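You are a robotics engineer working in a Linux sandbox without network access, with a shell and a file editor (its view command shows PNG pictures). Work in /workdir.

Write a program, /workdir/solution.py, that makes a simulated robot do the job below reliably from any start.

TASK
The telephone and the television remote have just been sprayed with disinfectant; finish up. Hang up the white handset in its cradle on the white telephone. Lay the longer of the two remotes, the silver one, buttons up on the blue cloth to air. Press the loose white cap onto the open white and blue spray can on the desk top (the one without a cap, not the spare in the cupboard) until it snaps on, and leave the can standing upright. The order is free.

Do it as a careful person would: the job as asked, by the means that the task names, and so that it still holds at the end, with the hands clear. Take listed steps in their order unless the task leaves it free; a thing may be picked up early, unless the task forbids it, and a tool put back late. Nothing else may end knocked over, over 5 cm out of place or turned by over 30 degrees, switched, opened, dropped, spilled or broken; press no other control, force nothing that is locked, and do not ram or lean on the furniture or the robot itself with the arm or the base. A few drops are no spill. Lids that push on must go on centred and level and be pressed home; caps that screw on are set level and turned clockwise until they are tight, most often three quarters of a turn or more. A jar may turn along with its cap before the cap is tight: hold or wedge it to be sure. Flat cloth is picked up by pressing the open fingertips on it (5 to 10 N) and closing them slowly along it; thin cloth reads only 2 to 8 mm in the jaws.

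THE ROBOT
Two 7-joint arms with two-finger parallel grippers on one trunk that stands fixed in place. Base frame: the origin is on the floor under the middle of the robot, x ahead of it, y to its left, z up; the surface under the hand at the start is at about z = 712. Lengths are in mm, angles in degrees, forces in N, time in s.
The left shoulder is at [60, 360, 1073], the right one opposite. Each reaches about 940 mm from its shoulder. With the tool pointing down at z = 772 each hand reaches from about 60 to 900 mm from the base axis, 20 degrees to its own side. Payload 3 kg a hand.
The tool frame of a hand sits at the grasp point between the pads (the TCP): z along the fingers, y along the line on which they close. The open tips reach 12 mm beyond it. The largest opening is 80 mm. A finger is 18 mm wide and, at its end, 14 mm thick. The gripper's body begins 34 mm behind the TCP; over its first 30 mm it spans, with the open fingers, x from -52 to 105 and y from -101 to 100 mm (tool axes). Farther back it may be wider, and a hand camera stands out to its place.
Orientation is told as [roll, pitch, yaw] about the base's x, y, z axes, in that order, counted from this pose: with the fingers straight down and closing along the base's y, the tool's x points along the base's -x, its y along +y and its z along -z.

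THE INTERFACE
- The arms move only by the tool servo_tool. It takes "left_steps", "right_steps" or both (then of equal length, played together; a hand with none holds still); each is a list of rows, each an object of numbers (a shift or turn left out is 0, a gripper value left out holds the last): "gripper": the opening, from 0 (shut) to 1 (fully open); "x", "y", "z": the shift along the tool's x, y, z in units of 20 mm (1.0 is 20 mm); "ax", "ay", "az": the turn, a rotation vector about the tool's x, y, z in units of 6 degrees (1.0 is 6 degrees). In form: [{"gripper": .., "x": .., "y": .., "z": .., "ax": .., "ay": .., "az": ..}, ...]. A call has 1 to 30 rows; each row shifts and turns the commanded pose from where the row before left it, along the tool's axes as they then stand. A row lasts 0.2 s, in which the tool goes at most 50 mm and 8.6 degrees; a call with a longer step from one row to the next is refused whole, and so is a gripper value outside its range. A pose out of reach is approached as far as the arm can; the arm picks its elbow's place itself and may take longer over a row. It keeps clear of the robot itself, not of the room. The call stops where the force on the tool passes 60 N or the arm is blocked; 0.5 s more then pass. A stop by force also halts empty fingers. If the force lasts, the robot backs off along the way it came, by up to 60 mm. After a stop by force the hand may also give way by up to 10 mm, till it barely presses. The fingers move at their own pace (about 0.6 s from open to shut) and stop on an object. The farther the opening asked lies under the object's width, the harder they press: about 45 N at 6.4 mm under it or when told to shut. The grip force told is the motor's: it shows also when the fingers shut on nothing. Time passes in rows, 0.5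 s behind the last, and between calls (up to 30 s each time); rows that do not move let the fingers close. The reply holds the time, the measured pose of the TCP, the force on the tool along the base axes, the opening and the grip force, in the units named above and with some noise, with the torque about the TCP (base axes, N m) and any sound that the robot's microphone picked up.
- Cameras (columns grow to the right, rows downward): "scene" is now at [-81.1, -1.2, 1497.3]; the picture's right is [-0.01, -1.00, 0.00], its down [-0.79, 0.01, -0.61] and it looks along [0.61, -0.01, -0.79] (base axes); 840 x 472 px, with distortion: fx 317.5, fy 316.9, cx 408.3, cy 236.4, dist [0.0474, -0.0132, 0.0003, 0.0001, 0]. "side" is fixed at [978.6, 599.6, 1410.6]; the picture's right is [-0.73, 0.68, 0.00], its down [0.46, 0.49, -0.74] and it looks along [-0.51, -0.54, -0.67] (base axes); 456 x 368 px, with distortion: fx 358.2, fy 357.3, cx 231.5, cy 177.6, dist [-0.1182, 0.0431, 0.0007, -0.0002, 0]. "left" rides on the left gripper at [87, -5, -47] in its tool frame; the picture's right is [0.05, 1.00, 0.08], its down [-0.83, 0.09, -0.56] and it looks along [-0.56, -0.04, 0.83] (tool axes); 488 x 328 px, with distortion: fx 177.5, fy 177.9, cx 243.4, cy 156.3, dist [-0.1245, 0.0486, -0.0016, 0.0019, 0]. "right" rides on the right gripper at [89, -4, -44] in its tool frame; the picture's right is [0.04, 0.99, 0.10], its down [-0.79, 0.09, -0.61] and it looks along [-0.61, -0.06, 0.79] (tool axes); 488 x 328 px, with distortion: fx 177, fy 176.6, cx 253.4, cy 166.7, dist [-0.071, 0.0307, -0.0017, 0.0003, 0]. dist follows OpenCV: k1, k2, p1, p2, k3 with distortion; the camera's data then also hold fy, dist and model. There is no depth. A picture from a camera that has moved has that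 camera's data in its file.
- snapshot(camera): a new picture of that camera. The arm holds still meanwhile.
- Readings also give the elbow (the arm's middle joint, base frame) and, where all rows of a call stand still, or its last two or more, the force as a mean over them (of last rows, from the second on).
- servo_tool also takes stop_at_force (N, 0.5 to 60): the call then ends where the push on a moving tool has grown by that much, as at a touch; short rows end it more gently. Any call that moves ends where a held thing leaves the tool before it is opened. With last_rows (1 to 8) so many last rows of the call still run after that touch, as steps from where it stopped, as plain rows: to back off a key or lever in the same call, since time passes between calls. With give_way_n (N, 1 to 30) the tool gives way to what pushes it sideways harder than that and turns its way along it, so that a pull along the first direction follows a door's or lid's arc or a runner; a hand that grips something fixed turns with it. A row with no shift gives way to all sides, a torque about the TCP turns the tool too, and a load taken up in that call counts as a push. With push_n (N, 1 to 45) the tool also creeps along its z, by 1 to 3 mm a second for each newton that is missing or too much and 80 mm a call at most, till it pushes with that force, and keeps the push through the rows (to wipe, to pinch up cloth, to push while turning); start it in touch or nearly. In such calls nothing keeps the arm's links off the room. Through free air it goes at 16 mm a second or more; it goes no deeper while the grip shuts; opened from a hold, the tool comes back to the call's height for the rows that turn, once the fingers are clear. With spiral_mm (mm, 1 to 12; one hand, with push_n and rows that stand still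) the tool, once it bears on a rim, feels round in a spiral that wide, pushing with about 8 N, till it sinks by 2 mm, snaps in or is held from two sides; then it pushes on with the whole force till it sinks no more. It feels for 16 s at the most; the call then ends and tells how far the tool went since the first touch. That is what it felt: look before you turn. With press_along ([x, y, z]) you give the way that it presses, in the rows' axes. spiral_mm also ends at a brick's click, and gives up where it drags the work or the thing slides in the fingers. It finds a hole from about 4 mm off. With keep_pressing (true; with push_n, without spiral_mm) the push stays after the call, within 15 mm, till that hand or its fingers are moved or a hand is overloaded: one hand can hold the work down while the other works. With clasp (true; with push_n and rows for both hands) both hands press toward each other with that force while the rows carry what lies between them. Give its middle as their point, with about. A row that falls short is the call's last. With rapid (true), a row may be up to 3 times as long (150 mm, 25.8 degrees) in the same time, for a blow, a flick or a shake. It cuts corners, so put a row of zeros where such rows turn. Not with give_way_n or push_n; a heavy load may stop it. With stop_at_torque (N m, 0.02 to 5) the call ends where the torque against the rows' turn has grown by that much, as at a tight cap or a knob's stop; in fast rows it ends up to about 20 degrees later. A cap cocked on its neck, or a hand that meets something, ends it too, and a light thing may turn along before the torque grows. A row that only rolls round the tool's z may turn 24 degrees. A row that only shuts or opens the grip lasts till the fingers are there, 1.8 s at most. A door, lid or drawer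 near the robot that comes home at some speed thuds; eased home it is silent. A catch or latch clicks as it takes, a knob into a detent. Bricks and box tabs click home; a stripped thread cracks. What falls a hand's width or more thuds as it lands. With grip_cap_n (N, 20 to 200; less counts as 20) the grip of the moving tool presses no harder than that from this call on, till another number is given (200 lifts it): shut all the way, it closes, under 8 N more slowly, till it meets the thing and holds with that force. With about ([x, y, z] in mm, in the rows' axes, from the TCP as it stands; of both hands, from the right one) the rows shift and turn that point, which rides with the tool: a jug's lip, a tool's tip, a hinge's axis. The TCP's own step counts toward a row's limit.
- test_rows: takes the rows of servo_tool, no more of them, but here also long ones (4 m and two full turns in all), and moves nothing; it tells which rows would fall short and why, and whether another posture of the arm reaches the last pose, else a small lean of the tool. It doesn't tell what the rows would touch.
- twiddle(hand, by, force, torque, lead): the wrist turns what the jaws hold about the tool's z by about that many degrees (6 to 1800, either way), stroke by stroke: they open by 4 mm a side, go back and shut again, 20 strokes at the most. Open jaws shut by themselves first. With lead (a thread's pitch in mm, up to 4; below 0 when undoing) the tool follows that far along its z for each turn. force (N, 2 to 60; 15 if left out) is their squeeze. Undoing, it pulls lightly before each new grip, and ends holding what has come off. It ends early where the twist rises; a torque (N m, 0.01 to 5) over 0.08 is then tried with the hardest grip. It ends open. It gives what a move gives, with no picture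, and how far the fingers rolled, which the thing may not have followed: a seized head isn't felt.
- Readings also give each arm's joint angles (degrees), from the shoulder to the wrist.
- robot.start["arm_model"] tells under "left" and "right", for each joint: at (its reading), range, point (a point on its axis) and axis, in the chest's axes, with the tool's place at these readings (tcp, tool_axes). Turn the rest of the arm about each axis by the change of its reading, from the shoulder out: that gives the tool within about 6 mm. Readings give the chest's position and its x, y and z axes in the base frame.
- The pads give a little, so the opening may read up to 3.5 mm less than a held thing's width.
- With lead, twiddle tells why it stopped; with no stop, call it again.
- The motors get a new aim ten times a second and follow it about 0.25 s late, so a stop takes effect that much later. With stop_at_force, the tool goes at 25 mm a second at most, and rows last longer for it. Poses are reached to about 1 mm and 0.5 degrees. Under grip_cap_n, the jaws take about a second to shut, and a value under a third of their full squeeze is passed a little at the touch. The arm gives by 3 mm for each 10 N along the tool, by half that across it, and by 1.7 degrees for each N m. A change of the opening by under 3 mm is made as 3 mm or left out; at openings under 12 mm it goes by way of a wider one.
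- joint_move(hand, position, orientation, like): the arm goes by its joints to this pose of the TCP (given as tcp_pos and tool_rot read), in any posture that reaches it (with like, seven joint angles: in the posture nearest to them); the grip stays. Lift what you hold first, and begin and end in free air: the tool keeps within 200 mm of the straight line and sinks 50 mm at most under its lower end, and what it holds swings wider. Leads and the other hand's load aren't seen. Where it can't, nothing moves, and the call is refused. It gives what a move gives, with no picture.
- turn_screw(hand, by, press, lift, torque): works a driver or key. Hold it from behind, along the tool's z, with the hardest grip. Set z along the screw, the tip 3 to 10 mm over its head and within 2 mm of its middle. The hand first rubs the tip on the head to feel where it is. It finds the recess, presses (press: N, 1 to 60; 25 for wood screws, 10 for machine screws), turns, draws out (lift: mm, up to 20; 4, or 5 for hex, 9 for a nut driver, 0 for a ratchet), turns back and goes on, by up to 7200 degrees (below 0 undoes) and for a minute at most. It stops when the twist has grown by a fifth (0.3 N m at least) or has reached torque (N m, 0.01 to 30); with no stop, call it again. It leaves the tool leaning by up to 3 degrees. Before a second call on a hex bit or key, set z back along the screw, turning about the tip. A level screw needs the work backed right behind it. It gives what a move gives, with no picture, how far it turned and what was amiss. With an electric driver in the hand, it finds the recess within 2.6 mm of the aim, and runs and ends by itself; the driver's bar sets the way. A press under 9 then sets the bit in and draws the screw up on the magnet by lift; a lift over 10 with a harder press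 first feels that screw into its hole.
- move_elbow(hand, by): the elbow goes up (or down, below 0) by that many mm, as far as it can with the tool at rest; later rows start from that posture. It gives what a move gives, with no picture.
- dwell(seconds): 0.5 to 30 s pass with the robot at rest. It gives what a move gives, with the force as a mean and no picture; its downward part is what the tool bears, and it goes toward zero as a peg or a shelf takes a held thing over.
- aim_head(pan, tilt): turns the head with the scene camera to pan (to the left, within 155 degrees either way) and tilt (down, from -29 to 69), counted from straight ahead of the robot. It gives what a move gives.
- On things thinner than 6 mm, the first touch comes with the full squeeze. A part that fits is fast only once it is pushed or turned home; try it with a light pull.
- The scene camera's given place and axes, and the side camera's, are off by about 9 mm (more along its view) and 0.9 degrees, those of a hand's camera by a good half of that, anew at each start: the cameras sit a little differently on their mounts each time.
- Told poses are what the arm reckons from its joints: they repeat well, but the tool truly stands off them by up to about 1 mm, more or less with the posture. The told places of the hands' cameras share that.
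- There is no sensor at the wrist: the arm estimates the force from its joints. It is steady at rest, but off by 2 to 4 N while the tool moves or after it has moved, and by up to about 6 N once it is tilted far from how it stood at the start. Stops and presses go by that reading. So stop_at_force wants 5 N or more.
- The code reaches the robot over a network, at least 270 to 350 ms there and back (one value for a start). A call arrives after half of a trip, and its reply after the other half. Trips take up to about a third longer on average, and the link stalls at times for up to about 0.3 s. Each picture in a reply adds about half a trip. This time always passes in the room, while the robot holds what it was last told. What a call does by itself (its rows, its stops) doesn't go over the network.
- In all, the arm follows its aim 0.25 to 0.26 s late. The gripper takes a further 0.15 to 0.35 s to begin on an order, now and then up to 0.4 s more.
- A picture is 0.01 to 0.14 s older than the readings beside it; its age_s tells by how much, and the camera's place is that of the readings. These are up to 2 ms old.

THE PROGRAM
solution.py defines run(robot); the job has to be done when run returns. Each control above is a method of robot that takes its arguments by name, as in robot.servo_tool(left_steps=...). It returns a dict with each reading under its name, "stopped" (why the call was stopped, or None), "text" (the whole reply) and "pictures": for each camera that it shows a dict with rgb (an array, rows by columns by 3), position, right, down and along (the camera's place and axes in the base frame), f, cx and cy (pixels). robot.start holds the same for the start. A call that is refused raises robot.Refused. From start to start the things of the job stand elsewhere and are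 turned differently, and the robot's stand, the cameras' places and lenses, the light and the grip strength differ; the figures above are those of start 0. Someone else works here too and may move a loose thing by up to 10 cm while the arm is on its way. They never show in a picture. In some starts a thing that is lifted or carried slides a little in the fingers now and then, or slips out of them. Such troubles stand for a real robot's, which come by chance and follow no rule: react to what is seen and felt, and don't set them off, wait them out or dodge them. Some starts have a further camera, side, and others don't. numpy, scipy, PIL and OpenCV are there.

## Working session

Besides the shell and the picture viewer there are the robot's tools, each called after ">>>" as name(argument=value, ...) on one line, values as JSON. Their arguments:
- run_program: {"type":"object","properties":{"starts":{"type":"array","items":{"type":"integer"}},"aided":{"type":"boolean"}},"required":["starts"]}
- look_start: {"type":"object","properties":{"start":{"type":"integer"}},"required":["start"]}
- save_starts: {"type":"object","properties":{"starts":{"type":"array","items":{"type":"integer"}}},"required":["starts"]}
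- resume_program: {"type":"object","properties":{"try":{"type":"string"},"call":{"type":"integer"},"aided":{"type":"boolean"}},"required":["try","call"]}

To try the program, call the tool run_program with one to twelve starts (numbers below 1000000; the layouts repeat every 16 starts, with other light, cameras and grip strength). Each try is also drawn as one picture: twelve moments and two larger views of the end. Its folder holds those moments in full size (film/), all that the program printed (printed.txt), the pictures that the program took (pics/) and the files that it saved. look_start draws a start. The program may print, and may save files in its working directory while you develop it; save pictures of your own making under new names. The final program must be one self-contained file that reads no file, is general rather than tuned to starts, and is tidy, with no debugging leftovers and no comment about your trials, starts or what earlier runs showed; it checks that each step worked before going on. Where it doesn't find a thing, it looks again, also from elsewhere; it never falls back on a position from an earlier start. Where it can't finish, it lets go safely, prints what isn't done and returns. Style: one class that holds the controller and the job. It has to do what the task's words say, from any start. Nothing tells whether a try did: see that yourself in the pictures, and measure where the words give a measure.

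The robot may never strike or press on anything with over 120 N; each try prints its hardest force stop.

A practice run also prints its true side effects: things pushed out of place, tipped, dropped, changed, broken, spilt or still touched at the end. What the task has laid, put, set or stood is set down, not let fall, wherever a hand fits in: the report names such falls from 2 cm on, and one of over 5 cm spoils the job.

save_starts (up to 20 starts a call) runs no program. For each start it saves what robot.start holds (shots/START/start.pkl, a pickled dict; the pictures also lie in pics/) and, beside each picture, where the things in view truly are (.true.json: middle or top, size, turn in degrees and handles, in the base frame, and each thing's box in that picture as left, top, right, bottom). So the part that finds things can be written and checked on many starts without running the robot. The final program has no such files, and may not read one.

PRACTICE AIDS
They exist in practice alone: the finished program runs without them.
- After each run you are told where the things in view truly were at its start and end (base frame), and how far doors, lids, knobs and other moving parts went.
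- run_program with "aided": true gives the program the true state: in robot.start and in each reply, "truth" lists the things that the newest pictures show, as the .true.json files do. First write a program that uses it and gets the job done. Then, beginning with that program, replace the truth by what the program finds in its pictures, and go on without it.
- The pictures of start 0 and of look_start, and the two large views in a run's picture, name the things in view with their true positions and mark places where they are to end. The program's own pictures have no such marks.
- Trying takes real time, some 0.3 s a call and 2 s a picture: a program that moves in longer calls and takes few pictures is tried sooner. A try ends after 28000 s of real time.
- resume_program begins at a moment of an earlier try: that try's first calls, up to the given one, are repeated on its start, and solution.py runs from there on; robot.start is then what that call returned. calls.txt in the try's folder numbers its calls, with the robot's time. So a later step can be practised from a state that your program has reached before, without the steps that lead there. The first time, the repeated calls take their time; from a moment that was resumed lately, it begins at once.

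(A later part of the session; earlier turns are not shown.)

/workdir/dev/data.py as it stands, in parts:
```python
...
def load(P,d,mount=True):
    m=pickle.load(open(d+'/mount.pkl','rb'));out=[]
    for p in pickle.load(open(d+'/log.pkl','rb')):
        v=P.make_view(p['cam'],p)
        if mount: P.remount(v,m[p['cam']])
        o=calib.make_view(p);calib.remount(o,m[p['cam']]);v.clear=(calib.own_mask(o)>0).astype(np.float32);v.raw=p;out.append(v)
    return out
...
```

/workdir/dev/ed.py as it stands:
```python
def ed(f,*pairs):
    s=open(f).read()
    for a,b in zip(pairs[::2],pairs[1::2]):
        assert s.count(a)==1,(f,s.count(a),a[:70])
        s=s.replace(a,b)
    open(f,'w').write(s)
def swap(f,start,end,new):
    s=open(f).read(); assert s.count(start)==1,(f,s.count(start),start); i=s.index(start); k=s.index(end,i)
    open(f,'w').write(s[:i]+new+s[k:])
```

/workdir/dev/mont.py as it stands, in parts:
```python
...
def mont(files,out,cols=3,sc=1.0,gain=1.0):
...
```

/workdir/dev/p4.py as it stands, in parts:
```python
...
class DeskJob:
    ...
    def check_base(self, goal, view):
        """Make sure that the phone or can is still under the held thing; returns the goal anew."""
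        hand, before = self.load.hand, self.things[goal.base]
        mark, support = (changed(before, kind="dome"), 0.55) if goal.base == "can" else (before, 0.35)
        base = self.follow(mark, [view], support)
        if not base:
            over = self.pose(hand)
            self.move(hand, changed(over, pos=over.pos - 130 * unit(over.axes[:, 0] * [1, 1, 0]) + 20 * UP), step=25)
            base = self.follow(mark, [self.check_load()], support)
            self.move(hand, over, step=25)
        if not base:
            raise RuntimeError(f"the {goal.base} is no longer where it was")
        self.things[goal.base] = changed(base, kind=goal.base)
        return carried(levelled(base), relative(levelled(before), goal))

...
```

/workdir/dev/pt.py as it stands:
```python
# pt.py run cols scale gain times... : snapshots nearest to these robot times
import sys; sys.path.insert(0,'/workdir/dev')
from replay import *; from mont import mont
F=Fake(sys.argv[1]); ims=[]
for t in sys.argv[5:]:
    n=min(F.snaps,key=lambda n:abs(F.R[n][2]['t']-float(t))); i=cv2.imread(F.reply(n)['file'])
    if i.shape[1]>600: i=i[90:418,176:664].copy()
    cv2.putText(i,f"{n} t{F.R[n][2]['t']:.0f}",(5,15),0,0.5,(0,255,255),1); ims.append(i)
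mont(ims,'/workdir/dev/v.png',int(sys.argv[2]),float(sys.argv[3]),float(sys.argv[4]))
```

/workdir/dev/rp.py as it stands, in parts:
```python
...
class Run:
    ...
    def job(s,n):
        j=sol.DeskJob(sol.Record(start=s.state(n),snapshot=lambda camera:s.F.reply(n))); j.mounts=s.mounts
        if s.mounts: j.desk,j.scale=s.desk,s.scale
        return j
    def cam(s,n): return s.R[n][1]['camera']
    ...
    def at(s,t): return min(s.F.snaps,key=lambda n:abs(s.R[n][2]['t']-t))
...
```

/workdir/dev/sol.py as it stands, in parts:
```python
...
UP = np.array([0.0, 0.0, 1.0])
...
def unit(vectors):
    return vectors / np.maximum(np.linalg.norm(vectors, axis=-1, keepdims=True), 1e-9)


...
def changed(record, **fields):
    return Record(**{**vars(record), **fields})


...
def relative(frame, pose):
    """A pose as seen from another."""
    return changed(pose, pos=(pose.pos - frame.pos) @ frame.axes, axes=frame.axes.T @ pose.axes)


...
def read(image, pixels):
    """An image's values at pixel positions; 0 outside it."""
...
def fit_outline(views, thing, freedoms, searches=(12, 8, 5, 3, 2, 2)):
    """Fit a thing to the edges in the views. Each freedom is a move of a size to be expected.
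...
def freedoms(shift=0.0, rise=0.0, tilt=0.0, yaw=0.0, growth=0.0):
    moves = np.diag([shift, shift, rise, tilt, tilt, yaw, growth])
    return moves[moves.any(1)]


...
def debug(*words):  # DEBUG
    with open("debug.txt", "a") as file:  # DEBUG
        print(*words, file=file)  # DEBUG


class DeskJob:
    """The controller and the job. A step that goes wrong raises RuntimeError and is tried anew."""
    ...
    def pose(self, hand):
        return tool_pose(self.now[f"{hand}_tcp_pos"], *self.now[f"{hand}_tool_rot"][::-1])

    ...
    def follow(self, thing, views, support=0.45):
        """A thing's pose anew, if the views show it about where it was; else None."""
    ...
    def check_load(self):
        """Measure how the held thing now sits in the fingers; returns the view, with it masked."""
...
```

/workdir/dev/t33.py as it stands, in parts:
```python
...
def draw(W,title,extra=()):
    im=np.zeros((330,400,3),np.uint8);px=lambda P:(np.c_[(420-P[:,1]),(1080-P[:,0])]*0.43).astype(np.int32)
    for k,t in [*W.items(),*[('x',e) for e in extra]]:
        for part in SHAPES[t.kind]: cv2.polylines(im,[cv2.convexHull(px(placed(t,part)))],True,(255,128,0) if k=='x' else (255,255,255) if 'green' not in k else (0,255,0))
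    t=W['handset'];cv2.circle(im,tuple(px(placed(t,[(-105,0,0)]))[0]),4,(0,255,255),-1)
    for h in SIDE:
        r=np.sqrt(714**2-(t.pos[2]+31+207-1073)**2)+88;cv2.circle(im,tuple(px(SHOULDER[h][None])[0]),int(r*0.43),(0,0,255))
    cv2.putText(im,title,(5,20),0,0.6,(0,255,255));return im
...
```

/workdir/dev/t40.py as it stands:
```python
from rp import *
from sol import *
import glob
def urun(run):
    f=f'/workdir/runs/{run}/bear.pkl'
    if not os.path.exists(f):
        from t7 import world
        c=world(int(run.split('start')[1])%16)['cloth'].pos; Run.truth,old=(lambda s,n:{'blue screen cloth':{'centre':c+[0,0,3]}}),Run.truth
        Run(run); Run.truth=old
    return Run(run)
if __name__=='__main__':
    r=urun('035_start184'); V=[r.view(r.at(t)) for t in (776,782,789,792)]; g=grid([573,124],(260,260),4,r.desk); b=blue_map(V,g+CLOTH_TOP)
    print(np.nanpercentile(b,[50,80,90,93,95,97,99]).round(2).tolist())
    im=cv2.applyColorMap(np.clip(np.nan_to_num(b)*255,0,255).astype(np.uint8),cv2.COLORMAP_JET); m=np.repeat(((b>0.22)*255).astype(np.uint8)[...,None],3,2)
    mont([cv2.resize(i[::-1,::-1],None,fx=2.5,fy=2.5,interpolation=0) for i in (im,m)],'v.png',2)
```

```bash
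cd /workdir/dev; python pt.py 036_start200 3 1.0 1.0 477.2 482 643.5 648.2 989.9 994; sed -n 95,330p p1.py
```

```text
def spacing_of(plane):
    return plane[1, 0, 0] - plane[0, 0, 0]


# ---------------------------------------------------------------- shapes
# A shape is a list of convex parts. Its origin is under its middle, its x along its length.
# The sizes are nominal: the scale of the workplace is measured.

def slab(half_x, half_y, corner, levels, at=(0, 0)):
    """A block with round corners; levels are (z, inset)."""
    angles = np.radians(np.add.outer(np.arange(4) * 90, np.linspace(0, 90, 9)).ravel())
    rim = np.c_[np.cos(angles), np.sin(angles)]
    centres = np.repeat([[1, 1], [-1, 1], [-1, -1], [1, -1]], 9, 0) * [half_x - corner, half_y - corner]
    return np.vstack([np.c_[centres + rim * (corner - inset) + at, np.full(36, z)] for z, inset in levels])


def lathe(levels, at=(0, 0)):
    """A round body; levels are (z, radius)."""
    return slab(0, 0, 0, [(z, -radius) for z, radius in levels], at)


def bar(sections):
    """The pieces of a rounded bar; sections are (x, half width, lowest z, highest z)."""
    angles = np.radians(np.arange(0, 360, 15))
    y, z = (np.sign(c) * abs(c) ** 0.7 for c in (np.cos(angles), np.sin(angles)))
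    rings = [np.c_[np.full(24, x), y * half, (low + high) / 2 + z * (high - low) / 2]
             for x, half, low, high in sections]
    return [np.vstack(pair) for pair in zip(rings, rings[1:])]


HALF_HANDSET = [(0, 19.6, 21.6, 43), (30, 19.5, 21, 43), (45, 21.7, 20.7, 43), (60, 24.6, 18, 43),
                (75, 25.9, 14, 42), (86, 23.4, 14.4, 39.5), (92, 19, 17.7, 35.5), (95.3, 11, 22, 27.6)]
CLOTH_SIDE, CLOTH_TOP = 145.0, np.array([0.0, 0.0, 4.5])
CRADLE = np.array([0.6, 44.0, 32.0])
CAP_SEAT = np.array([0.0, 0.0, 139.0])
CORD_SOCKET, CORD_PLUG = np.array([-105.0, -12.0, 0.0]), np.array([-105.0, 0.0, 0.0])
DOME = [lathe([(143, 23.5), (146, 23), (153, 15), (159, 16)]), lathe([(159, 8.5), (176, 7.6)])]
SHAPES = {
    "handset": bar([(-x, *rest) for x, *rest in HALF_HANDSET[:0:-1]] + HALF_HANDSET)
    + [lathe([(0, 21.5), (5, 24), (22, 25.8)], (x, 0)) for x in (-66.6, 66.6)],
    "phone": [slab(102.2, 79, 26, [(5.4, 1), (27.5, 0), (32, 2.3)])]
    + [lathe([(32, 30), (40, 30)], CRADLE[:2] + (x, 0)) for x in (-68, 68)],
    "remote": [slab(101.2, 23, 18, [(2, 3), (8, 0), (18, 0), (22, 1.3)])],
    "cap": [lathe([(0, 27.8), (40, 27.1), (43, 26.4)])],
    "can": [lathe([(0, 31), (93, 31)]), lathe([(134, 30.5), (139, 29)]), *DOME],
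    "dome": DOME,
    "green can": [lathe([(0, 31), (147, 31)])],
    "black can": [lathe([(0, 30), (168, 30)])],
    "cloth": [slab(CLOTH_SIDE / 2, CLOTH_SIDE / 2, 2, [(0, 0), (3, 0)])],
}
BOUNDS = {kind: np.array([np.vstack(parts).min(0), np.vstack(parts).max(0)]) for kind, parts in SHAPES.items()}
ROUND = ("cap", "can", "dome", "green can", "black can")
DARK_BANDS = {"can": [(-1, 14), (92, 125)]}
CAN_FRONT = {"can": [(25, 30), (50, 30), (80, 30), (103, 30), (122, 30), (146, 22), (167, 8)],
             "green can": [(z, 28) for z in (15, 50, 90, 120, 140)] + [(147, -22)],
             "black can": [(z, 22) for z in (12, 40, 70, 100, 130, 160)]}
ATTITUDES = {"cap": [np.eye(3)] + [turn(UP * yaw) @ turn([0, 90, 0]) for yaw in range(0, 180, 20)],
             "handset": [turn([roll, 0, 0]) for roll in (0, 90, -90, 180)],
             "remote": [turn([0, pitch, 0]) for pitch in (0, 8, -8)]}


def centre_of(thing):
    return placed(thing, BOUNDS[thing.kind].mean(0))


def resting(thing, axes, point):
    """A thing turned to these axes, resting on a level top with its centre over this point of it."""
    thing = changed(thing, pos=np.zeros(3), axes=axes)
    lowest = placed(thing, np.vstack(SHAPES[thing.kind]))[:, 2].min()
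    return changed(thing, pos=point - [*centre_of(thing)[:2], lowest])


# ---------------------------------------------------------------- pictures

def make_view(camera, picture):
    axes = Rotation.from_matrix(np.column_stack([picture[k] for k in ("right", "down", "along")])).as_matrix()
    pos = np.array(picture["position"], float)
    rgb = cv2.GaussianBlur(np.asarray(picture["rgb"], np.float32), (0, 0), 0.6)
    return Record(camera=camera, rgb=rgb, grey=rgb.mean(2), told_pos=pos, told_axes=axes, pos=pos, axes=axes,
                  focal=np.array([picture["f"], picture.get("fy", picture["f"])], float),
                  centre=np.array([picture["cx"], picture["cy"]], float),
                  dist=np.array(picture.get("dist", np.zeros(5)), float),
                  clear=np.ones(rgb.shape[:2], np.float32))


def remount(view, offset):
    """Correct a view's pose by a shift and a turn in the camera's own axes."""
    view.pos = view.told_pos + view.told_axes @ offset[:3]
    view.axes = view.told_axes @ turn(offset[3:])


def project(view, points):
    local = (points - view.pos) @ view.axes
    depth = np.maximum(local[..., 2], 1e-3)
    x, y = np.clip(local[..., 0] / depth, -3, 3), np.clip(local[..., 1] / depth, -3, 3)
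    k1, k2, p1, p2, k3 = view.dist
    r = x * x + y * y
    gain = 1 + r * (k1 + r * (k2 + r * k3))
    pixels = np.stack([x * gain + 2 * p1 * x * y + p2 * (r + 2 * x * x),
                       y * gain + p1 * (r + 2 * y * y) + 2 * p2 * x * y], -1) * view.focal + view.centre
    pixels[(depth < 4) | (r > 5) | (1 + 3 * k1 * r + 5 * k2 * r * r < 0.1)] = OFF_PICTURE
    return pixels


def read(image, pixels):
    """An image's values at pixel positions; 0 outside it."""
    where = np.asarray(pixels, np.float32)
    flat = where.ndim == 2
    values = cv2.remap(image, where[None] if flat else where, None, cv2.INTER_LINEAR,
                       borderMode=cv2.BORDER_CONSTANT, borderValue=0)
    return values[0] if flat else values


def blank(view, points):
    """Mark the picture as blocked where the hull of these points lies."""
    pixels = project(view, points)
    pixels = pixels[pixels[:, 0] != OFF_PICTURE]
    if len(pixels) > 2:
        cv2.fillConvexPoly(view.clear, cv2.convexHull(pixels.astype(np.int32)), 0.0)


def match_patches(views, plane, half=9, reach=30):
    """Pairs of sights of one spot: the two views' numbers and the spot in each camera's axes."""
    step = spacing_of(plane)
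    maps = []
    for view in views:
        pixels = project(view, plane)
        usable = (read(view.clear, pixels) > 0.99) & (unit(view.pos - plane)[..., 2] > 0.45)
        usable = cv2.erode(usable.astype(np.uint8), np.ones((2 * half + 3,) * 2, np.uint8), borderValue=0)
        maps.append((read(np.log(view.grey + 20), pixels), usable))
    pairs = []
    for i, (image, usable) in enumerate(maps):
        corners = cv2.goodFeaturesToTrack(image, 150, 0.02, 10, mask=usable, blockSize=9)
        corners = [] if corners is None else corners.reshape(-1, 2).astype(int)
        for (col, row), j in product(corners, range(len(maps))):
            if j == i or not maps[j][1][row, col]:
                continue
            top, left = max(row - half - reach, 0), max(col - half - reach, 0)
            fit = cv2.matchTemplate(maps[j][0][top:row + half + reach + 1, left:col + half + reach + 1],
                                    image[row - half:row + half + 1, col - half:col + half + 1],
                                    cv2.TM_CCOEFF_NORMED)
            _, best, _, (c, r) = cv2.minMaxLoc(fit)
            near = fit[max(r - 1, 0):r + 2, max(c - 1, 0):c + 2].astype(float)
            fit[max(r - 3, 0):r + 4, max(c - 3, 0):c + 4] = 0
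            r, c = top + r + half, left + c + half
            if best < 0.85 or near.size < 9 or 1 - fit.max() < 1.8 * (1 - best) or not maps[j][1][r, c]:
                continue
            cross = (near[2, 2] + near[0, 0] - near[0, 2] - near[2, 0]) / 4
            bend = np.array([[near[:, 1] @ [1, -2, 1], cross], [cross, near[1] @ [1, -2, 1]]])
            if np.linalg.det(bend) > 1e-6:
                shift = np.linalg.solve(bend, [near[0, 1] - near[2, 1], near[1, 0] - near[1, 2]]) * step / 2
                pairs.append([i, j, *((plane[row, col] - views[i].pos) @ views[i].axes),
                              *((plane[r, c] + [*shift, 0] - views[j].pos) @ views[j].axes)])
    return np.array(pairs).reshape(-1, 8)


def solve_mounts(views, pairs):
    """The correction of each camera's mount that makes the paired sight lines meet."""
    first, second = pairs[:, :2].astype(int).T
    focal = np.array([view.focal[0] for view in views])
    noise = 0.25 * np.hypot(pairs[:, 4] / focal[first], pairs[:, 7] / focal[second])
    cameras = sorted({view.camera for view in views})
    likely = np.concatenate([np.array([4, 4, 8, 0.35, 0.35, 0.35]) * (1 if c in SIDE else 1.8) for c in cameras])

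    def misses(offsets):
        for view in views:
            remount(view, offsets.reshape(-1, 6)[cameras.index(view.camera)])
        pos, axes = np.array([view.pos for view in views]), np.array([view.axes for view in views])
        a = np.einsum("nij,nj->ni", axes[first], pairs[:, 2:5])
        b = np.einsum("nij,nj->ni", axes[second], pairs[:, 5:])
        across = unit(np.cross(pos[second] - pos[first], a + b))
        return np.r_[((a - b) * across).sum(1) / noise, offsets / likely]

    offsets = np.zeros(len(likely))
    for tolerance in (8, 3, 1):
        offsets = least_squares(misses, offsets, loss="cauchy", f_scale=tolerance, x_scale=likely).x
    return dict(zip(cameras, offsets.reshape(-1, 6)))


def lowest_level(views, pairs, guess):
    """The lowest height, near the guess, at which many paired sight lines meet."""
    feet, slopes = [], []
    for numbers, sights in ((pairs[:, 0], pairs[:, 2:5]), (pairs[:, 1], pairs[:, 5:])):
        eyes = np.array([views[int(n)].pos for n in numbers])
        rays = np.array([views[int(n)].axes @ sight for n, sight in zip(numbers, sights)])
        slopes.append(rays / rays[:, 2:])
        feet.append(eyes - slopes[-1] * eyes[:, 2:])
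    spread = slopes[0] - slopes[1]
    heights = ((feet[1] - feet[0]) * spread).sum(1) / (spread * spread).sum(1)
    level = np.percentile([guess, *heights[abs(heights - guess) < 60]], 8)
    for width in (3, 2, 2, 1.5, 1.5):
        level = np.average(heights, weights=np.exp(-((heights - level) / width) ** 2) + 1e-30)
    return float(level)


# ---------------------------------------------------------------- outlines

def outline(view, thing, spacing=3.0):
    """Model points on a thing's outline in a view, with their pixels and outward normals."""
    hulls, points, tangents, beyond = [], [], [], []
    for part in SHAPES[thing.kind]:
        local = (placed(thing, part) - view.pos) @ view.axes
        ahead = local[:, 2] > 4
        if ahead.sum() < 3:
            continue
        flat = local[ahead, :2] / local[ahead, 2:] * view.focal[0]
        order = cv2.convexHull(flat.astype(np.float32), returnPoints=False).ravel()
        corners, solid = flat[order], part[ahead][order]
        sides, solid_sides = np.roll(corners, -1, 0) - corners, np.roll(solid, -1, 0) - solid
        normals = unit(sides[:, ::-1] * [1, -1])
        lengths = np.linalg.norm(sides, axis=1)
        run = np.r_[0, np.cumsum(np.minimum(lengths, 300))]
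        along = np.interp(np.arange(spacing / 2, run[-1], spacing), run, np.arange(len(run)))
        side, share = along.astype(int), (along % 1)[:, None]
        hulls.append((normals[lengths > 0.01], (normals * corners).sum(1)[lengths > 0.01]))
        points.append(solid[side] + share * solid_sides[side])
        tangents.append(unit(solid_sides[side]))
        beyond.append(corners[side] + share * sides[side] + 0.3 * normals[side])
    if not hulls:
        return np.zeros((0, 3)), np.zeros((0, 2)), np.zeros((0, 2))
    points, tangents, beyond = np.vstack(points), np.vstack(tangents), np.vstack(beyond)
    keep = ~np.any([(beyond @ normals.T < limits).all(1) for normals, limits in hulls], 0)
    for low, high in DARK_BANDS.get(thing.kind, ()):
        keep &= (points[:, 2] < low) | (points[:, 2] > high)
    pixels = project(view, placed(thing, points[keep]))
    sides = project(view, placed(thing, points[keep] + 0.1 * tangents[keep])) - pixels
    return points[keep], pixels, unit(sides[:, ::-1] * [1, -1])


def find_edges(view, thing, search):
    """Where light turns to dark across the visible outline, within search mm of it."""
    points, pixels, normals = outline(view, thing)
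    if not len(points):
        return None
    seen = (read(view.clear, pixels + 2 * normals) > 0.99) & (read(view.clear, pixels - 2 * normals) > 0.99)
```

View /workdir/dev/v.png

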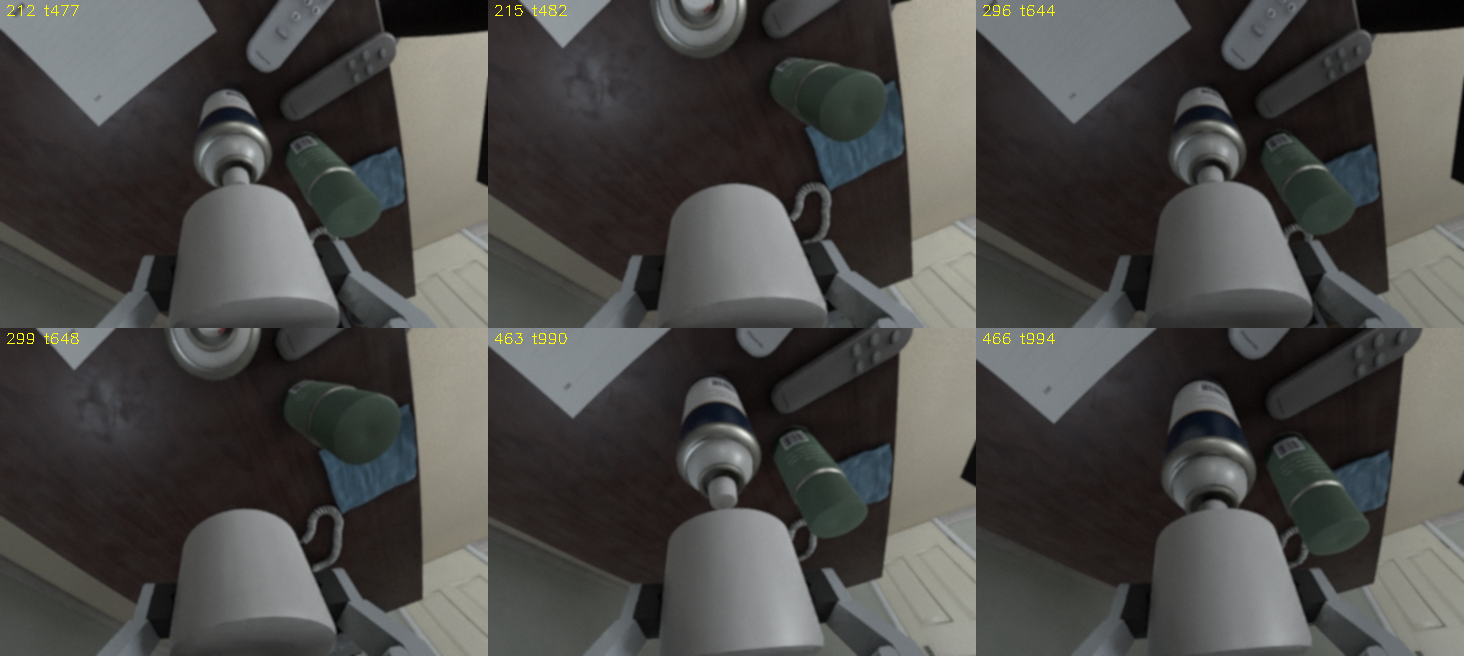

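```bash
cd /workdir; grep -H "follow.* dome" runs/0[123]*/debug.txt | awk -F'[/:]' '{print $2, $4}' | awk '{print $1, $3, $(NF-1), $NF}' | column -c 200 | head -60; sed -n 330,420p dev/p1.py; cat dev/rp.py
```

```text
    seen = (read(view.clear, pixels + 2 * normals) > 0.99) & (read(view.clear, pixels - 2 * normals) > 0.99)
    if seen.sum() < 8:
        return None
    points, pixels, normals = points[seen], pixels[seen], normals[seen]
    per_mm = view.focal[0] / np.linalg.norm(placed(thing, points) - view.pos, axis=1)
    span = np.clip(search * per_mm, 2.0, 40.0)[:, None]
    steps = np.arange(-np.ceil(span.max()) - 3, np.ceil(span.max()) + 3.1, 0.5)
    across = pixels[:, None] + steps[None, :, None] * normals[:, None]
    aside = (normals[:, ::-1] * [1, -1])[:, None]
    profile = np.mean([read(view.grey, across + k * aside) for k in (-1, 0, 1)], 0)
    usable = gaussian_filter1d(np.min([read(view.clear, across + k * aside) for k in (-1, 1)], 0), 1.5) > 0.99
    fall = -2 * gaussian_filter1d(profile, 1.0, order=1)
    contrast = fall / (profile + 10) * usable
    peak = (fall >= np.roll(fall, 1, 1)) & (fall > np.roll(fall, -1, 1)) & (abs(steps) <= span)
    merit = np.where(peak, contrast, 0) * (1 - 0.6 * (steps / span) ** 2)
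    row, best = np.arange(len(points)), np.clip(merit.argmax(1), 1, len(steps) - 2)
    before, at, after = (fall[row, best + k] for k in (-1, 0, 1))
    gap = steps[best] + 0.25 * (before - after) / np.minimum(before - 2 * at + after, -1e-6)
    weight = np.clip((contrast[row, best] - 0.03) / 0.12, 0, 1) * peak[row, best]
    return Record(points=points, pixels=pixels, normals=normals, gap=gap * (weight > 0), weight=weight,
                  noise=np.hypot(0.4, 0.35 * per_mm))


def nudged(thing, move):
    """A thing shifted (3 numbers), turned (3) and grown (1)."""
    return changed(thing, pos=thing.pos + move[:3], axes=turn(move[3:6]) @ thing.axes,
                   scale=thing.scale * (1 + move[6]))


def fit_outline(views, thing, freedoms, searches=(12, 8, 5, 3, 2, 2)):
    """Fit a thing to the edges in the views. Each freedom is a move of a size to be expected.

    The result's support is the share of its visible outline that lies on an edge.
    """
    freedoms = np.asarray(freedoms, float)
    total = np.zeros(len(freedoms))
    for search in searches:
        slopes, gaps, weights, points = [], [], [], []
        trials = [nudged(thing, 0.01 * move) for move in freedoms]
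        for view in views:
            edges = find_edges(view, thing, search)
            if edges is None:
                continue
            slope = np.array([((project(view, placed(trial, edges.points)) - edges.pixels) * edges.normals).sum(1)
                              for trial in trials]).T
            slopes.append(100 * slope / edges.noise[:, None])
            gaps.append(edges.gap / edges.noise)
            weights.append(edges.weight * (abs(slope) < 20).all(1))
            points.append(edges.points)
        if not gaps:
            return changed(thing, support=0.0, seen=0)
        slope, gap, weight = np.vstack(slopes), np.concatenate(gaps), np.concatenate(weights)
        step = np.zeros(len(freedoms))
        for tolerance in np.geomspace(search, max(1.2, search / 4), 5):
            trust = 0.3 * weight / (1 + ((gap - slope @ step) / tolerance) ** 2) ** 2
            step = np.linalg.solve(slope.T @ (slope * trust[:, None]) + np.eye(len(step)),
                                   slope.T @ (trust * gap) - total)
        total += step
        thing = nudged(thing, step @ freedoms)
    on_edge = weight * (abs(gap - slope @ step) < 2)
    support = on_edge.mean()
    if thing.kind not in ROUND:
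        lengthwise = np.vstack(points)[:, 0] / BOUNDS[thing.kind][1, 0]
        ends = [np.mean([*on_edge[end], support, support]) for end in (lengthwise > 0.85, lengthwise < -0.85)]
        support = min(support, (support + min(ends) + 0.15) / 2)
    return changed(thing, support=float(support), seen=len(gap))
# helpers: views of a recorded run, with mounts from a replay of its survey
import sys,os,pickle; sys.path.insert(0,'/workdir/dev')
import sol, numpy as np, cv2
from replay import *; from mont import mont; from data import NAMES
np.set_printoptions(suppress=True,precision=1,linewidth=200)
sol.debug=lambda *a:None
class Run:
    def __init__(s,run):
        s.run=run; s.F=Fake(run); s.R=s.F.R; f=f'/workdir/runs/{run}/bear.pkl'
        if not os.path.exists(f):
            snaps=s.F.snaps; first=[n for n in snaps if s.R[n][1]['camera']=='scene']
            k=next(i for i in range(len(snaps)) if [s.R[n][1]['camera'] for n in snaps[i:i+9]]==['scene']+['left']*4+['right']*4)
            s.mounts={}; V=[s.view(n) for n in snaps[k:k+9]]
            T=s.truth(snaps[k+8]); c=np.array(T['blue screen cloth']['centre'],float)
            pairs=sol.match_patches(V,sol.grid(c+[200,-150,0],(400,640),1.5,c[2]+9)); m=sol.solve_mounts(V,pairs)
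            pickle.dump((m,sol.lowest_level(V,pairs,c[2]),snaps[k:k+9]),open(f,'wb'))
        s.mounts,s.desk,s.survey=pickle.load(open(f,'rb'))
        s.scale=float([l for l in open(f'/workdir/runs/{run}/debug.txt') if l.startswith('bearings')][0].split()[2])
    def state(s,n):
        while 'left_tcp_pos' not in s.R[n][2] or s.R[n][0]=='snapshot': n-=1
        return s.R[n][2]
    def job(s,n):
        j=sol.DeskJob(sol.Record(start=s.state(n),snapshot=lambda camera:s.F.reply(n))); j.mounts=s.mounts
        if s.mounts: j.desk,j.scale=s.desk,s.scale
        return j
    def cam(s,n): return s.R[n][1]['camera']
    def view(s,n,**k): return s.job(n).look(s.cam(n),**k)
    def at(s,t): return min(s.F.snaps,key=lambda n:abs(s.R[n][2]['t']-t))
    def truth(s,n):
        T={}
        for r in s.R[:n+1]:
            for t in r[2].get('truth') or []: T[t['name']]=t
        return T
    def true(s,n,kind):
        t=s.truth(n)[NAMES[kind]]; c=np.array(t.get('centre',t.get('top')),float)
        R=sol.turn([0,0,t.get('yaw',0)+(90 if kind in('handset','phone') else 0)]); c[2]=s.desk
        if kind=='phone': c-=R@[0.6*s.scale,44*s.scale,0]
        return sol.Record(kind=kind,pos=c,axes=R,scale=s.scale)
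def draw(view,thing,zoom=4,size=300,search=3):
    e=sol.find_edges(view,thing,search); P=sol.outline(view,thing)[1]; P=P[P[:,0]>-50]; mid=(P.min(0)+P.max(0))/2 if len(P) else view.centre
    if zoom is None: zoom=size/(np.ptp(P,axis=0).max()+20)
    g=np.stack(np.meshgrid(*[(np.arange(size)-size/2)/zoom]*2),-1)+mid
    i=sol.read(view.rgb,g)[...,::-1]; i=i*230/np.percentile(i,99.5); i[...,0]+=60*(1-sol.read(view.clear,g)); i=np.clip(i,0,255).astype(np.uint8).copy()
    if e:
        for p,w,gap,no in zip(e.pixels,e.weight,e.gap,e.noise): cv2.circle(i,tuple(((p-mid)*zoom+size/2).round().astype(int)),1,(0,255,0) if w>0.5 and abs(gap/no)<2 else (0,0,255),-1)
    return ibash: column: command not found
```

```bash
cd /workdir; grep -H "follow.* dome" runs/0[123]*/debug.txt | awk -F'[/:]' '{print $2, $4}' | awk '{printf "%s %s/%s; ", substr($1,1,3) "_" substr($1,10), $(NF-1), $NF}'; echo; grep -H "TROUBLE\|heard\|^plan" runs/036_start168/debug.txt | cut -d: -f2-
```

```text
016_11 0.89/44; 016_13 0.69/59; 016_14 0.0/0; 016_14 0.95/45; 016_15 0.84/51; 016_3 0.78/42; 016_8 0.67/42; 020_128 0.82/39; 020_129 0.81/47; 020_130 0.74/46; 020_132 0.68/39; 020_133 0.7/69; 020_134 0.0/0; 020_134 0.89/52; 020_135 0.8/46; 020_137 0.0/0; 020_137 0.89/50; 020_138 0.85/69; 020_140 0.0/0; 020_140 0.98/45; 020_140 0.0/0; 020_140 0.93/45; 035_162 0.69/41; 035_164 0.75/37; 035_168 0.64/39; 035_184 0.73/39; 036_168 0.6/40; 036_200 0.54/46; 036_200 0.52/52; 036_200 0.52/44; 036_200 0.53/48; 036_200 0.53/42; 036_200 0.55/49; 036_200 0.65/63; 
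plan handset - right slid cost 180 at [65. 26. 62.] None [156.   0. -20.] [176.   0. -20.] to [780.  31. 802.] -84 0 None 678 704
plan handset - right slid cost 190 at [68. 24. 62.] None [116. -15. -20.] [156. -15. -20.] to [750.  31. 802.] -64 0 None 663 712
plan handset - right slid cost 223 at [71. 25. 63.] None [156.   0. -40.] [176.   0. -40.] to [810. -89. 802.] -84 0 None 652 690
plan handset - left slid cost 136 at [-71.  20.  63.] None [-135.  -15.   40.] [-75. -15.  40.] to [788.  52. 802.] -35 0 None 696 537
plan handset - left set cost 13 at [-17.   0.  35.] 43 [-216.   18.    0.] [-181.   18.    0.] to [898. 291. 838.] -1 0 phone 632 677
heard 333.5 thud
TROUBLE 333.5 the handset slipped out of the fingers
plan handset - left handed cost 306 at [51. -0. 31.] 50 [-126.   -0.    0.] [-120.    0.   45.] to [ 620.  110. 1056.] 60 135 None 658 438
TROUBLE 434.4 the left hand met something on its way
plan handset - left handed cost 308 at [-53.  -0.  25.] 50 [-126.   14.    1.] [-140.   10.   46.] to [ 620.  110. 1056.] 30 135 None 543 393
plan handset - right handed cost 152 at [29.  4. 35.] 24 [210.  -0. -45.] [30.  0. 45.] to [ 620.  110. 1056.] -150 45 None 672 621
plan handset - left set cost 39 at [-43.   0.  35.] 47 [ 11.  18. -48.] [-181.   25.    0.] to [898. 290. 838.] -1 0 phone 531 633
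plan handset - left set cost 61 at [-43.   0.  35.] 47 [ 11.  18. -48.] [-110.   25.    0.] to [682. 353. 802.] 70 0 None 531 506
plan handset - left set cost 9 at [-17.   0.  35.] 43 [-110.   18.    0.] [-181.   18.    0.] to [898. 290. 838.] -1 0 phone 514 677
TROUBLE 777.6 the handset slipped out of the fingers
plan handset - left set cost 15 at [-3.  0. 40.] 43 [-116.   32.    0.] [-181.   32.    0.] to [898. 290. 838.] -1 0 phone 513 657
TROUBLE 883.3 the handset slipped out of the fingers
plan handset - left set cost 26 at [-43.   0.  35.] 47 [-117.   10.    0.] [-181.   10.    0.] to [898. 290. 838.] -1 0 phone 523 676
heard 1032.0 click
plan cap - right set cost 11 at [ 0.  0. 29.] 61 [0. 0. 0.] [20.  0.  0.] to [ 725. -181.  960.] 20 0 can 473 613
heard 1148.8 snap
plan remote - right set cost 1 at [ 0.  0. 17.] 53 [21.  0.  7.] [-31.   0.   0.] to [573. 124. 807.] -31 0 cloth 416 619
TROUBLE 1225.0 the remote slipped out of the fingers
plan remote - right set cost 8 at [34.  0. 17.] 53 [19.  0.  6.] [-30.   0.   0.] to [573. 124. 807.] -30 0 cloth 449 629
```

```bash
cd /workdir/dev; cat > t41.py <<'E'
from t40 import *
import re
C=[]
for f in sorted(glob.glob('/workdir/runs/0[123]*/debug.txt')):
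    run=f.split('/')[-2]
    L=open(f).read().split('\n')
    for i,l in enumerate(L):
        if l.startswith('follow') and ' dome ' in l and not l.endswith(' 0'):
            t=float(l.split()[1]); pos=np.array(re.findall(r'\[([^\]]*)\]',l)[0].split(),float); d=np.array(re.findall(r'\[([^\]]*)\]',l)[1].split(),float)
            r=urun(run); n=r.at(t); j=r.job(n); hand=r.cam(n); tool=j.pose(hand)
            cap=Record(kind='cap',pos=tool.pos-UP*29,axes=np.eye(3),scale=r.scale)
            j.load=Record(hand=hand,held=relative(tool,cap),opening=80)
            v=j.check_load()
            C.append((run,t,v,Record(kind='dome',pos=pos-d,axes=np.eye(3),scale=r.scale)))
pickle.dump(C,open('domes.pkl','wb'))
mont([draw(v,fit_outline([v],d,freedoms(2,0,0,1.5),(4,3,2,2)),zoom=2.4,size=220) for run,t,v,d in C],'v.png',7)
E
python t41.py
```

```text
(no output)
```

View /workdir/dev/v.png

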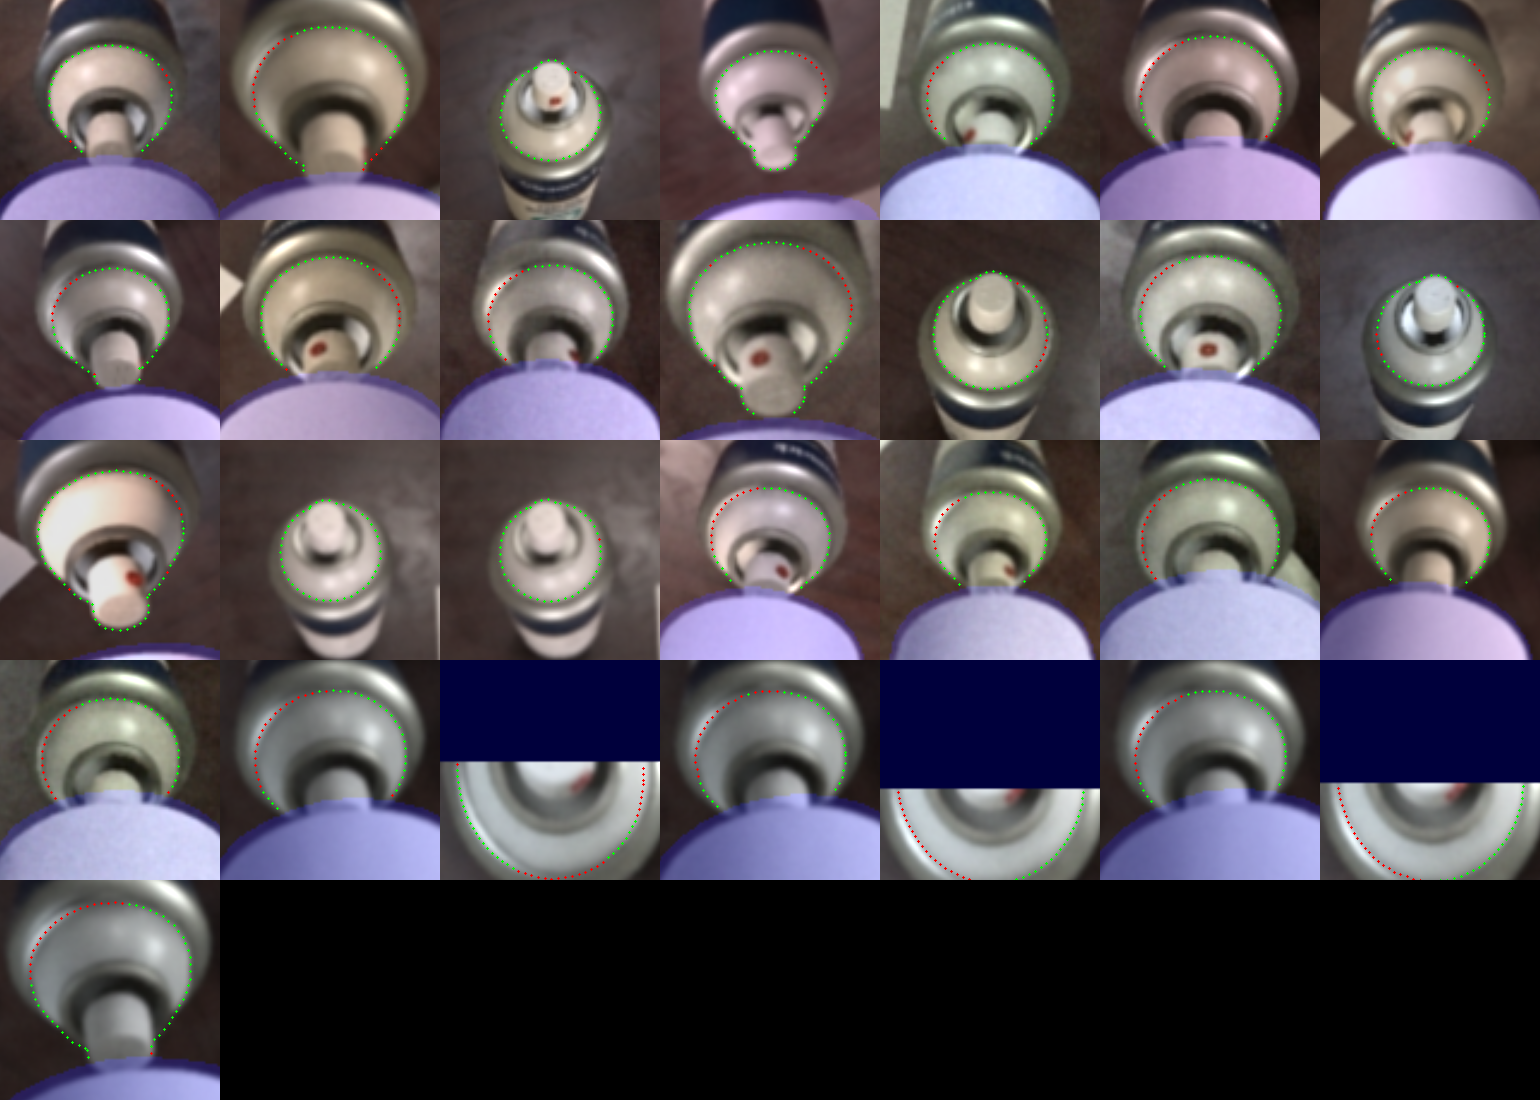

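```bash
cd /workdir/dev; cat > t42.py <<'E'
from t40 import *
C=pickle.load(open('domes.pkl','rb')); rng=np.random.default_rng(0)
j=DeskJob(Record(start={'t':0}))
def both(f,v):
    c=fit_outline([v],changed(f,kind='can'),freedoms(0.3),(2,))
    return f.support,c.support
right=[];wrong=[]
for run,t,v,d in C:
    f0=j.follow(d,[v],0)
    print(run,t,np.round(both(f0,v),2).tolist(),end='; ')
    for k in range(40):
        a=rng.uniform(0,6.28); R=rng.choice([4,6,8,10,14,20,30,45,60,90])
        f=j.follow(changed(d,pos=d.pos+[R*np.cos(a),R*np.sin(a),0]),[v],0)
        if f:
            e=np.linalg.norm(f.pos-f0.pos)
            (right if e<3 else wrong).append((R,e,*both(f,v)))
right,wrong=np.array(right),np.array(wrong)
print(len(right),len(wrong))
np.set_printoptions(precision=2)
print(np.percentile(right[:,2:],[0,2,5,20,50],axis=0).T); print(np.percentile(wrong[:,2:],[50,80,90,95,98,100],axis=0).T)
print(np.percentile(right[:,2:].mean(1),[0,2,5,20,50],axis=0).T); print(np.percentile(wrong[:,2:].mean(1),[50,80,90,95,98,100],axis=0).T)
print(wrong[np.argsort(-wrong[:,2:].mean(1))[:15]])
E
python t42.py
```

```text
016_start11 281.7 [0.89, 0.34]; 016_start13 261.7 [0.69, 0.75]; 016_start14 387.1 [0.97, 0.35]; 016_start15 260.1 [0.84, 0.67]; 016_start3 330.0 [0.79, 0.59]; 016_start8 338.1 [0.69, 0.8]; 020_start128 271.9 [0.83, 0.43]; 020_start129 329.9 [0.79, 0.81]; 020_start130 358.0 [0.75, 0.34]; 020_start132 357.8 [0.68, 0.84]; 020_start133 271.1 [0.7, 0.49]; 020_start134 297.4 [0.86, 0.62]; 020_start135 365.1 [0.83, 0.47]; 020_start137 371.1 [0.88, 0.28]; 020_start138 262.5 [0.87, 0.53]; 020_start140 513.8 [0.98, 0.39]; 020_start140 617.6 [0.95, 0.22]; 035_start162 358.1 [0.67, 0.51]; 035_start164 373.4 [0.75, 0.8]; 035_start168 756.6 [0.61, 0.46]; 035_start184 618.2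 [0.76, 0.7]; 036_start168 1127.3 [0.68, 0.06]; 036_start200 477.2 [0.52, 0.71]; 036_start200 482.0 [0.52, 0.17]; 036_start200 643.5 [0.53, 0.66]; 036_start200 648.2 [0.55, 0.15]; 036_start200 818.9 [0.54, 0.69]; 036_start200 823.6 [0.53, 0.15]; 036_start200 989.9 [0.63, 0.75]; 358 681
[[0.37 0.51 0.52 0.64 0.76]
 [0.   0.   0.06 0.24 0.49]]
[[0.18 0.36 0.4  0.43 0.45 0.49]
 [0.06 0.13 0.17 0.21 0.28 0.82]]
[0.27 0.33 0.33 0.53 0.63]
[0.11 0.25 0.28 0.31 0.32 0.61]
[[ 4.    3.29  0.4   0.82]
 [ 4.    3.22  0.4   0.82]
 [20.   11.12  0.41  0.29]
 [20.   10.2   0.34  0.34]
 [ 6.    9.75  0.39  0.29]
 [ 8.   10.02  0.34  0.34]
 [ 8.   11.35  0.36  0.3 ]
 [20.   10.38  0.35  0.31]
 [10.   11.36  0.37  0.28]
 [14.   11.38  0.37  0.28]
 [ 8.   11.31  0.36  0.28]
 [10.   10.3   0.36  0.29]
 [14.   10.4   0.34  0.3 ]
 [ 8.   10.78  0.45  0.19]
 [20.   10.35  0.49  0.15]]
```

```bash
cd /workdir/dev; cp p3.py p3.v33; cp p4.py p4.v33; python - <<'E'
from ed import *
ed('p4.py','(changed(before, kind="dome"), 0.55)','(changed(before, kind="dome"), 0.45)',
'''over.pos - 130 * unit(over.axes[:, 0] * [1, 1, 0]) + 20 * UP), step=25)''','''over.pos - (over.axes @ [70, 0, 130]) * [1, 1, 0] + 20 * UP), step=25)''')
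E
awk '/^TROUBLE 333/,/^TROUBLE 777/' ../runs/036_start168/debug.txt | cut -c1-220 | head -40; python pt.py 036_start168 3 1.0 1.2 320 330 355 417 426 431
```

```text
TROUBLE 333.5 the handset slipped out of the fingers
follow 370.6 handset [738.9 355.8 801.3] [ 0.4 -0.6 -0.3] -0.3 lean 0.3 0.04 382
find handset [([741.0, 541.6, 849.9], 180, 0.97, 0.75), ([735.2, 547.4, 792.3], 16, 0.57, 0.75), ([741.5, 540.9, 801.5], 0, 0.46, 0.75)]
follow 398.2 phone [896.5 240.4 802. ] [ 0.1 -0.4  0.2] -1.1 lean 0.5 0.96 428
in place? 398.2 handset [-157.2  251.4   11.7] 179.6 set() None
plan handset - left handed cost 306 at [51. -0. 31.] 50 [-126.   -0.    0.] [-120.    0.   45.] to [ 620.  110. 1056.] 60 135 None 658 438
in place? 404.8 handset [-157.2  251.4   11.7] 179.6 set() None
follow 421.3 handset [740.7 541.3 849.9] [-0.3 -0.3  0. ] 53.6 lean 179.6 0.99 106
follow 430.6 handset [741.1 540.6 849.9] [ 0.4 -0.7  0. ] 53.7 lean 179.6 0.83 174
TROUBLE 434.4 the left hand met something on its way
follow 469.5 handset [740.8 541.3 849.7] [-0.3  0.7 -0.3] 53.7 lean 179.4 0.98 336
follow 496.5 phone [896.5 240.5 802.2] [-0.   0.1  0.2] -1.2 lean 0.7 0.93 426
in place? 496.5 handset [-157.5  251.    11.3] 179.4 set() None
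plan handset - left handed cost 308 at [-53.  -0.  25.] 50 [-126.   14.    1.] [-140.   10.   46.] to [ 620.  110. 1056.] 30 135 None 543 393
in place? 505.5 handset [-157.5  251.    11.3] 179.4 set() None
follow 523.4 handset [740.6 540.9 849.7] [-0.2 -0.4  0. ] 53.6 lean 179.4 0.98 129
follow 532.5 handset [741.2 540.4 849.7] [ 0.7 -0.5  0. ] 53.7 lean 179.4 0.99 194
follow 537.4 handset [741.4 540.6 849.7] [0.2 0.2 0. ] 53.6 lean 179.4 0.94 250
take handset 50.2 49.8 26.4 [ 0.  -0.2 -0.3]
load 574.4 [-1.2  0.4  5.8] [-0.1  0.   0.1] 0.64 0.63
handed 585.5 23.4 24.3 [-0.5, -0.8, 0.9]
plan handset - right handed cost 152 at [29.  4. 35.] 24 [210.  -0. -45.] [30.  0. 45.] to [ 620.  110. 1056.] -150 45 None 672 621
load 636.1 [-2.7  1.3  0.6] [-0.   0.1  1.1] 0.6 0.6
handed 647.7 46.9 47.5 [-2.6, 0.3, 0.0]
plan handset - left set cost 39 at [-43.   0.  35.] 47 [ 11.  18. -48.] [-181.   25.    0.] to [898. 290. 838.] -1 0 phone 531 633
plan handset - left set cost 61 at [-43.   0.  35.] 47 [ 11.  18. -48.] [-110.   25.    0.] to [682. 353. 802.] 70 0 None 531 506
carry 683.0 323 [-0.4, -1.0, -0.7]
load 683.0 [-6.5  0.9  4.5] [-0.   0.3  0.6] 0.98 0.98
load 695.0 [-3.9 -0.3  1.6] [-0.  -2.9 -0.6] 0.94 0.94
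load 698.6 [-0.2  0.   0.1] [-0.  -0.2  0. ] 0.98 0.98
touch 704.7 handset True [ 0.4  1.  -0.5] [-0.5, 1.6, 0.3]
put 706.1 handset [ 0.2  0.8 -0.5] [-0.3, 2.5, 6.4]
follow 735.9 handset [681.9 353.4 801.5] [-0.1  0.1  0.4] 69.9 lean 0.3 0.98 403
in place? 735.9 handset [-216.3   63.1  -36.8] 0.3 set() None
plan handset - left set cost 9 at [-17.   0.  35.] 43 [-110.   18.    0.] [-181.   18.    0.] to [898. 290. 838.] -1 0 phone 514 677
in place? 741.5 handset [-216.3   63.1  -36.8] 0.3 set() None
follow 750.8 handset [681.7 353.2 801.5] [-0.2 -0.2  0. ] 69.9 lean 0.3 1.0 127
follow 759.4 handset [682.3 352.8 801.5] [ 0.6 -0.4  0. ] 69.9 lean 0.3 0.97 223
follow 764.3 handset [682.3 352.9 801.5] [0. 0. 0.] 69.9 lean 0.3 0.99 356
take handset 42.9 43.1 26.2 [ 0.9 -0.1  0.1]
```

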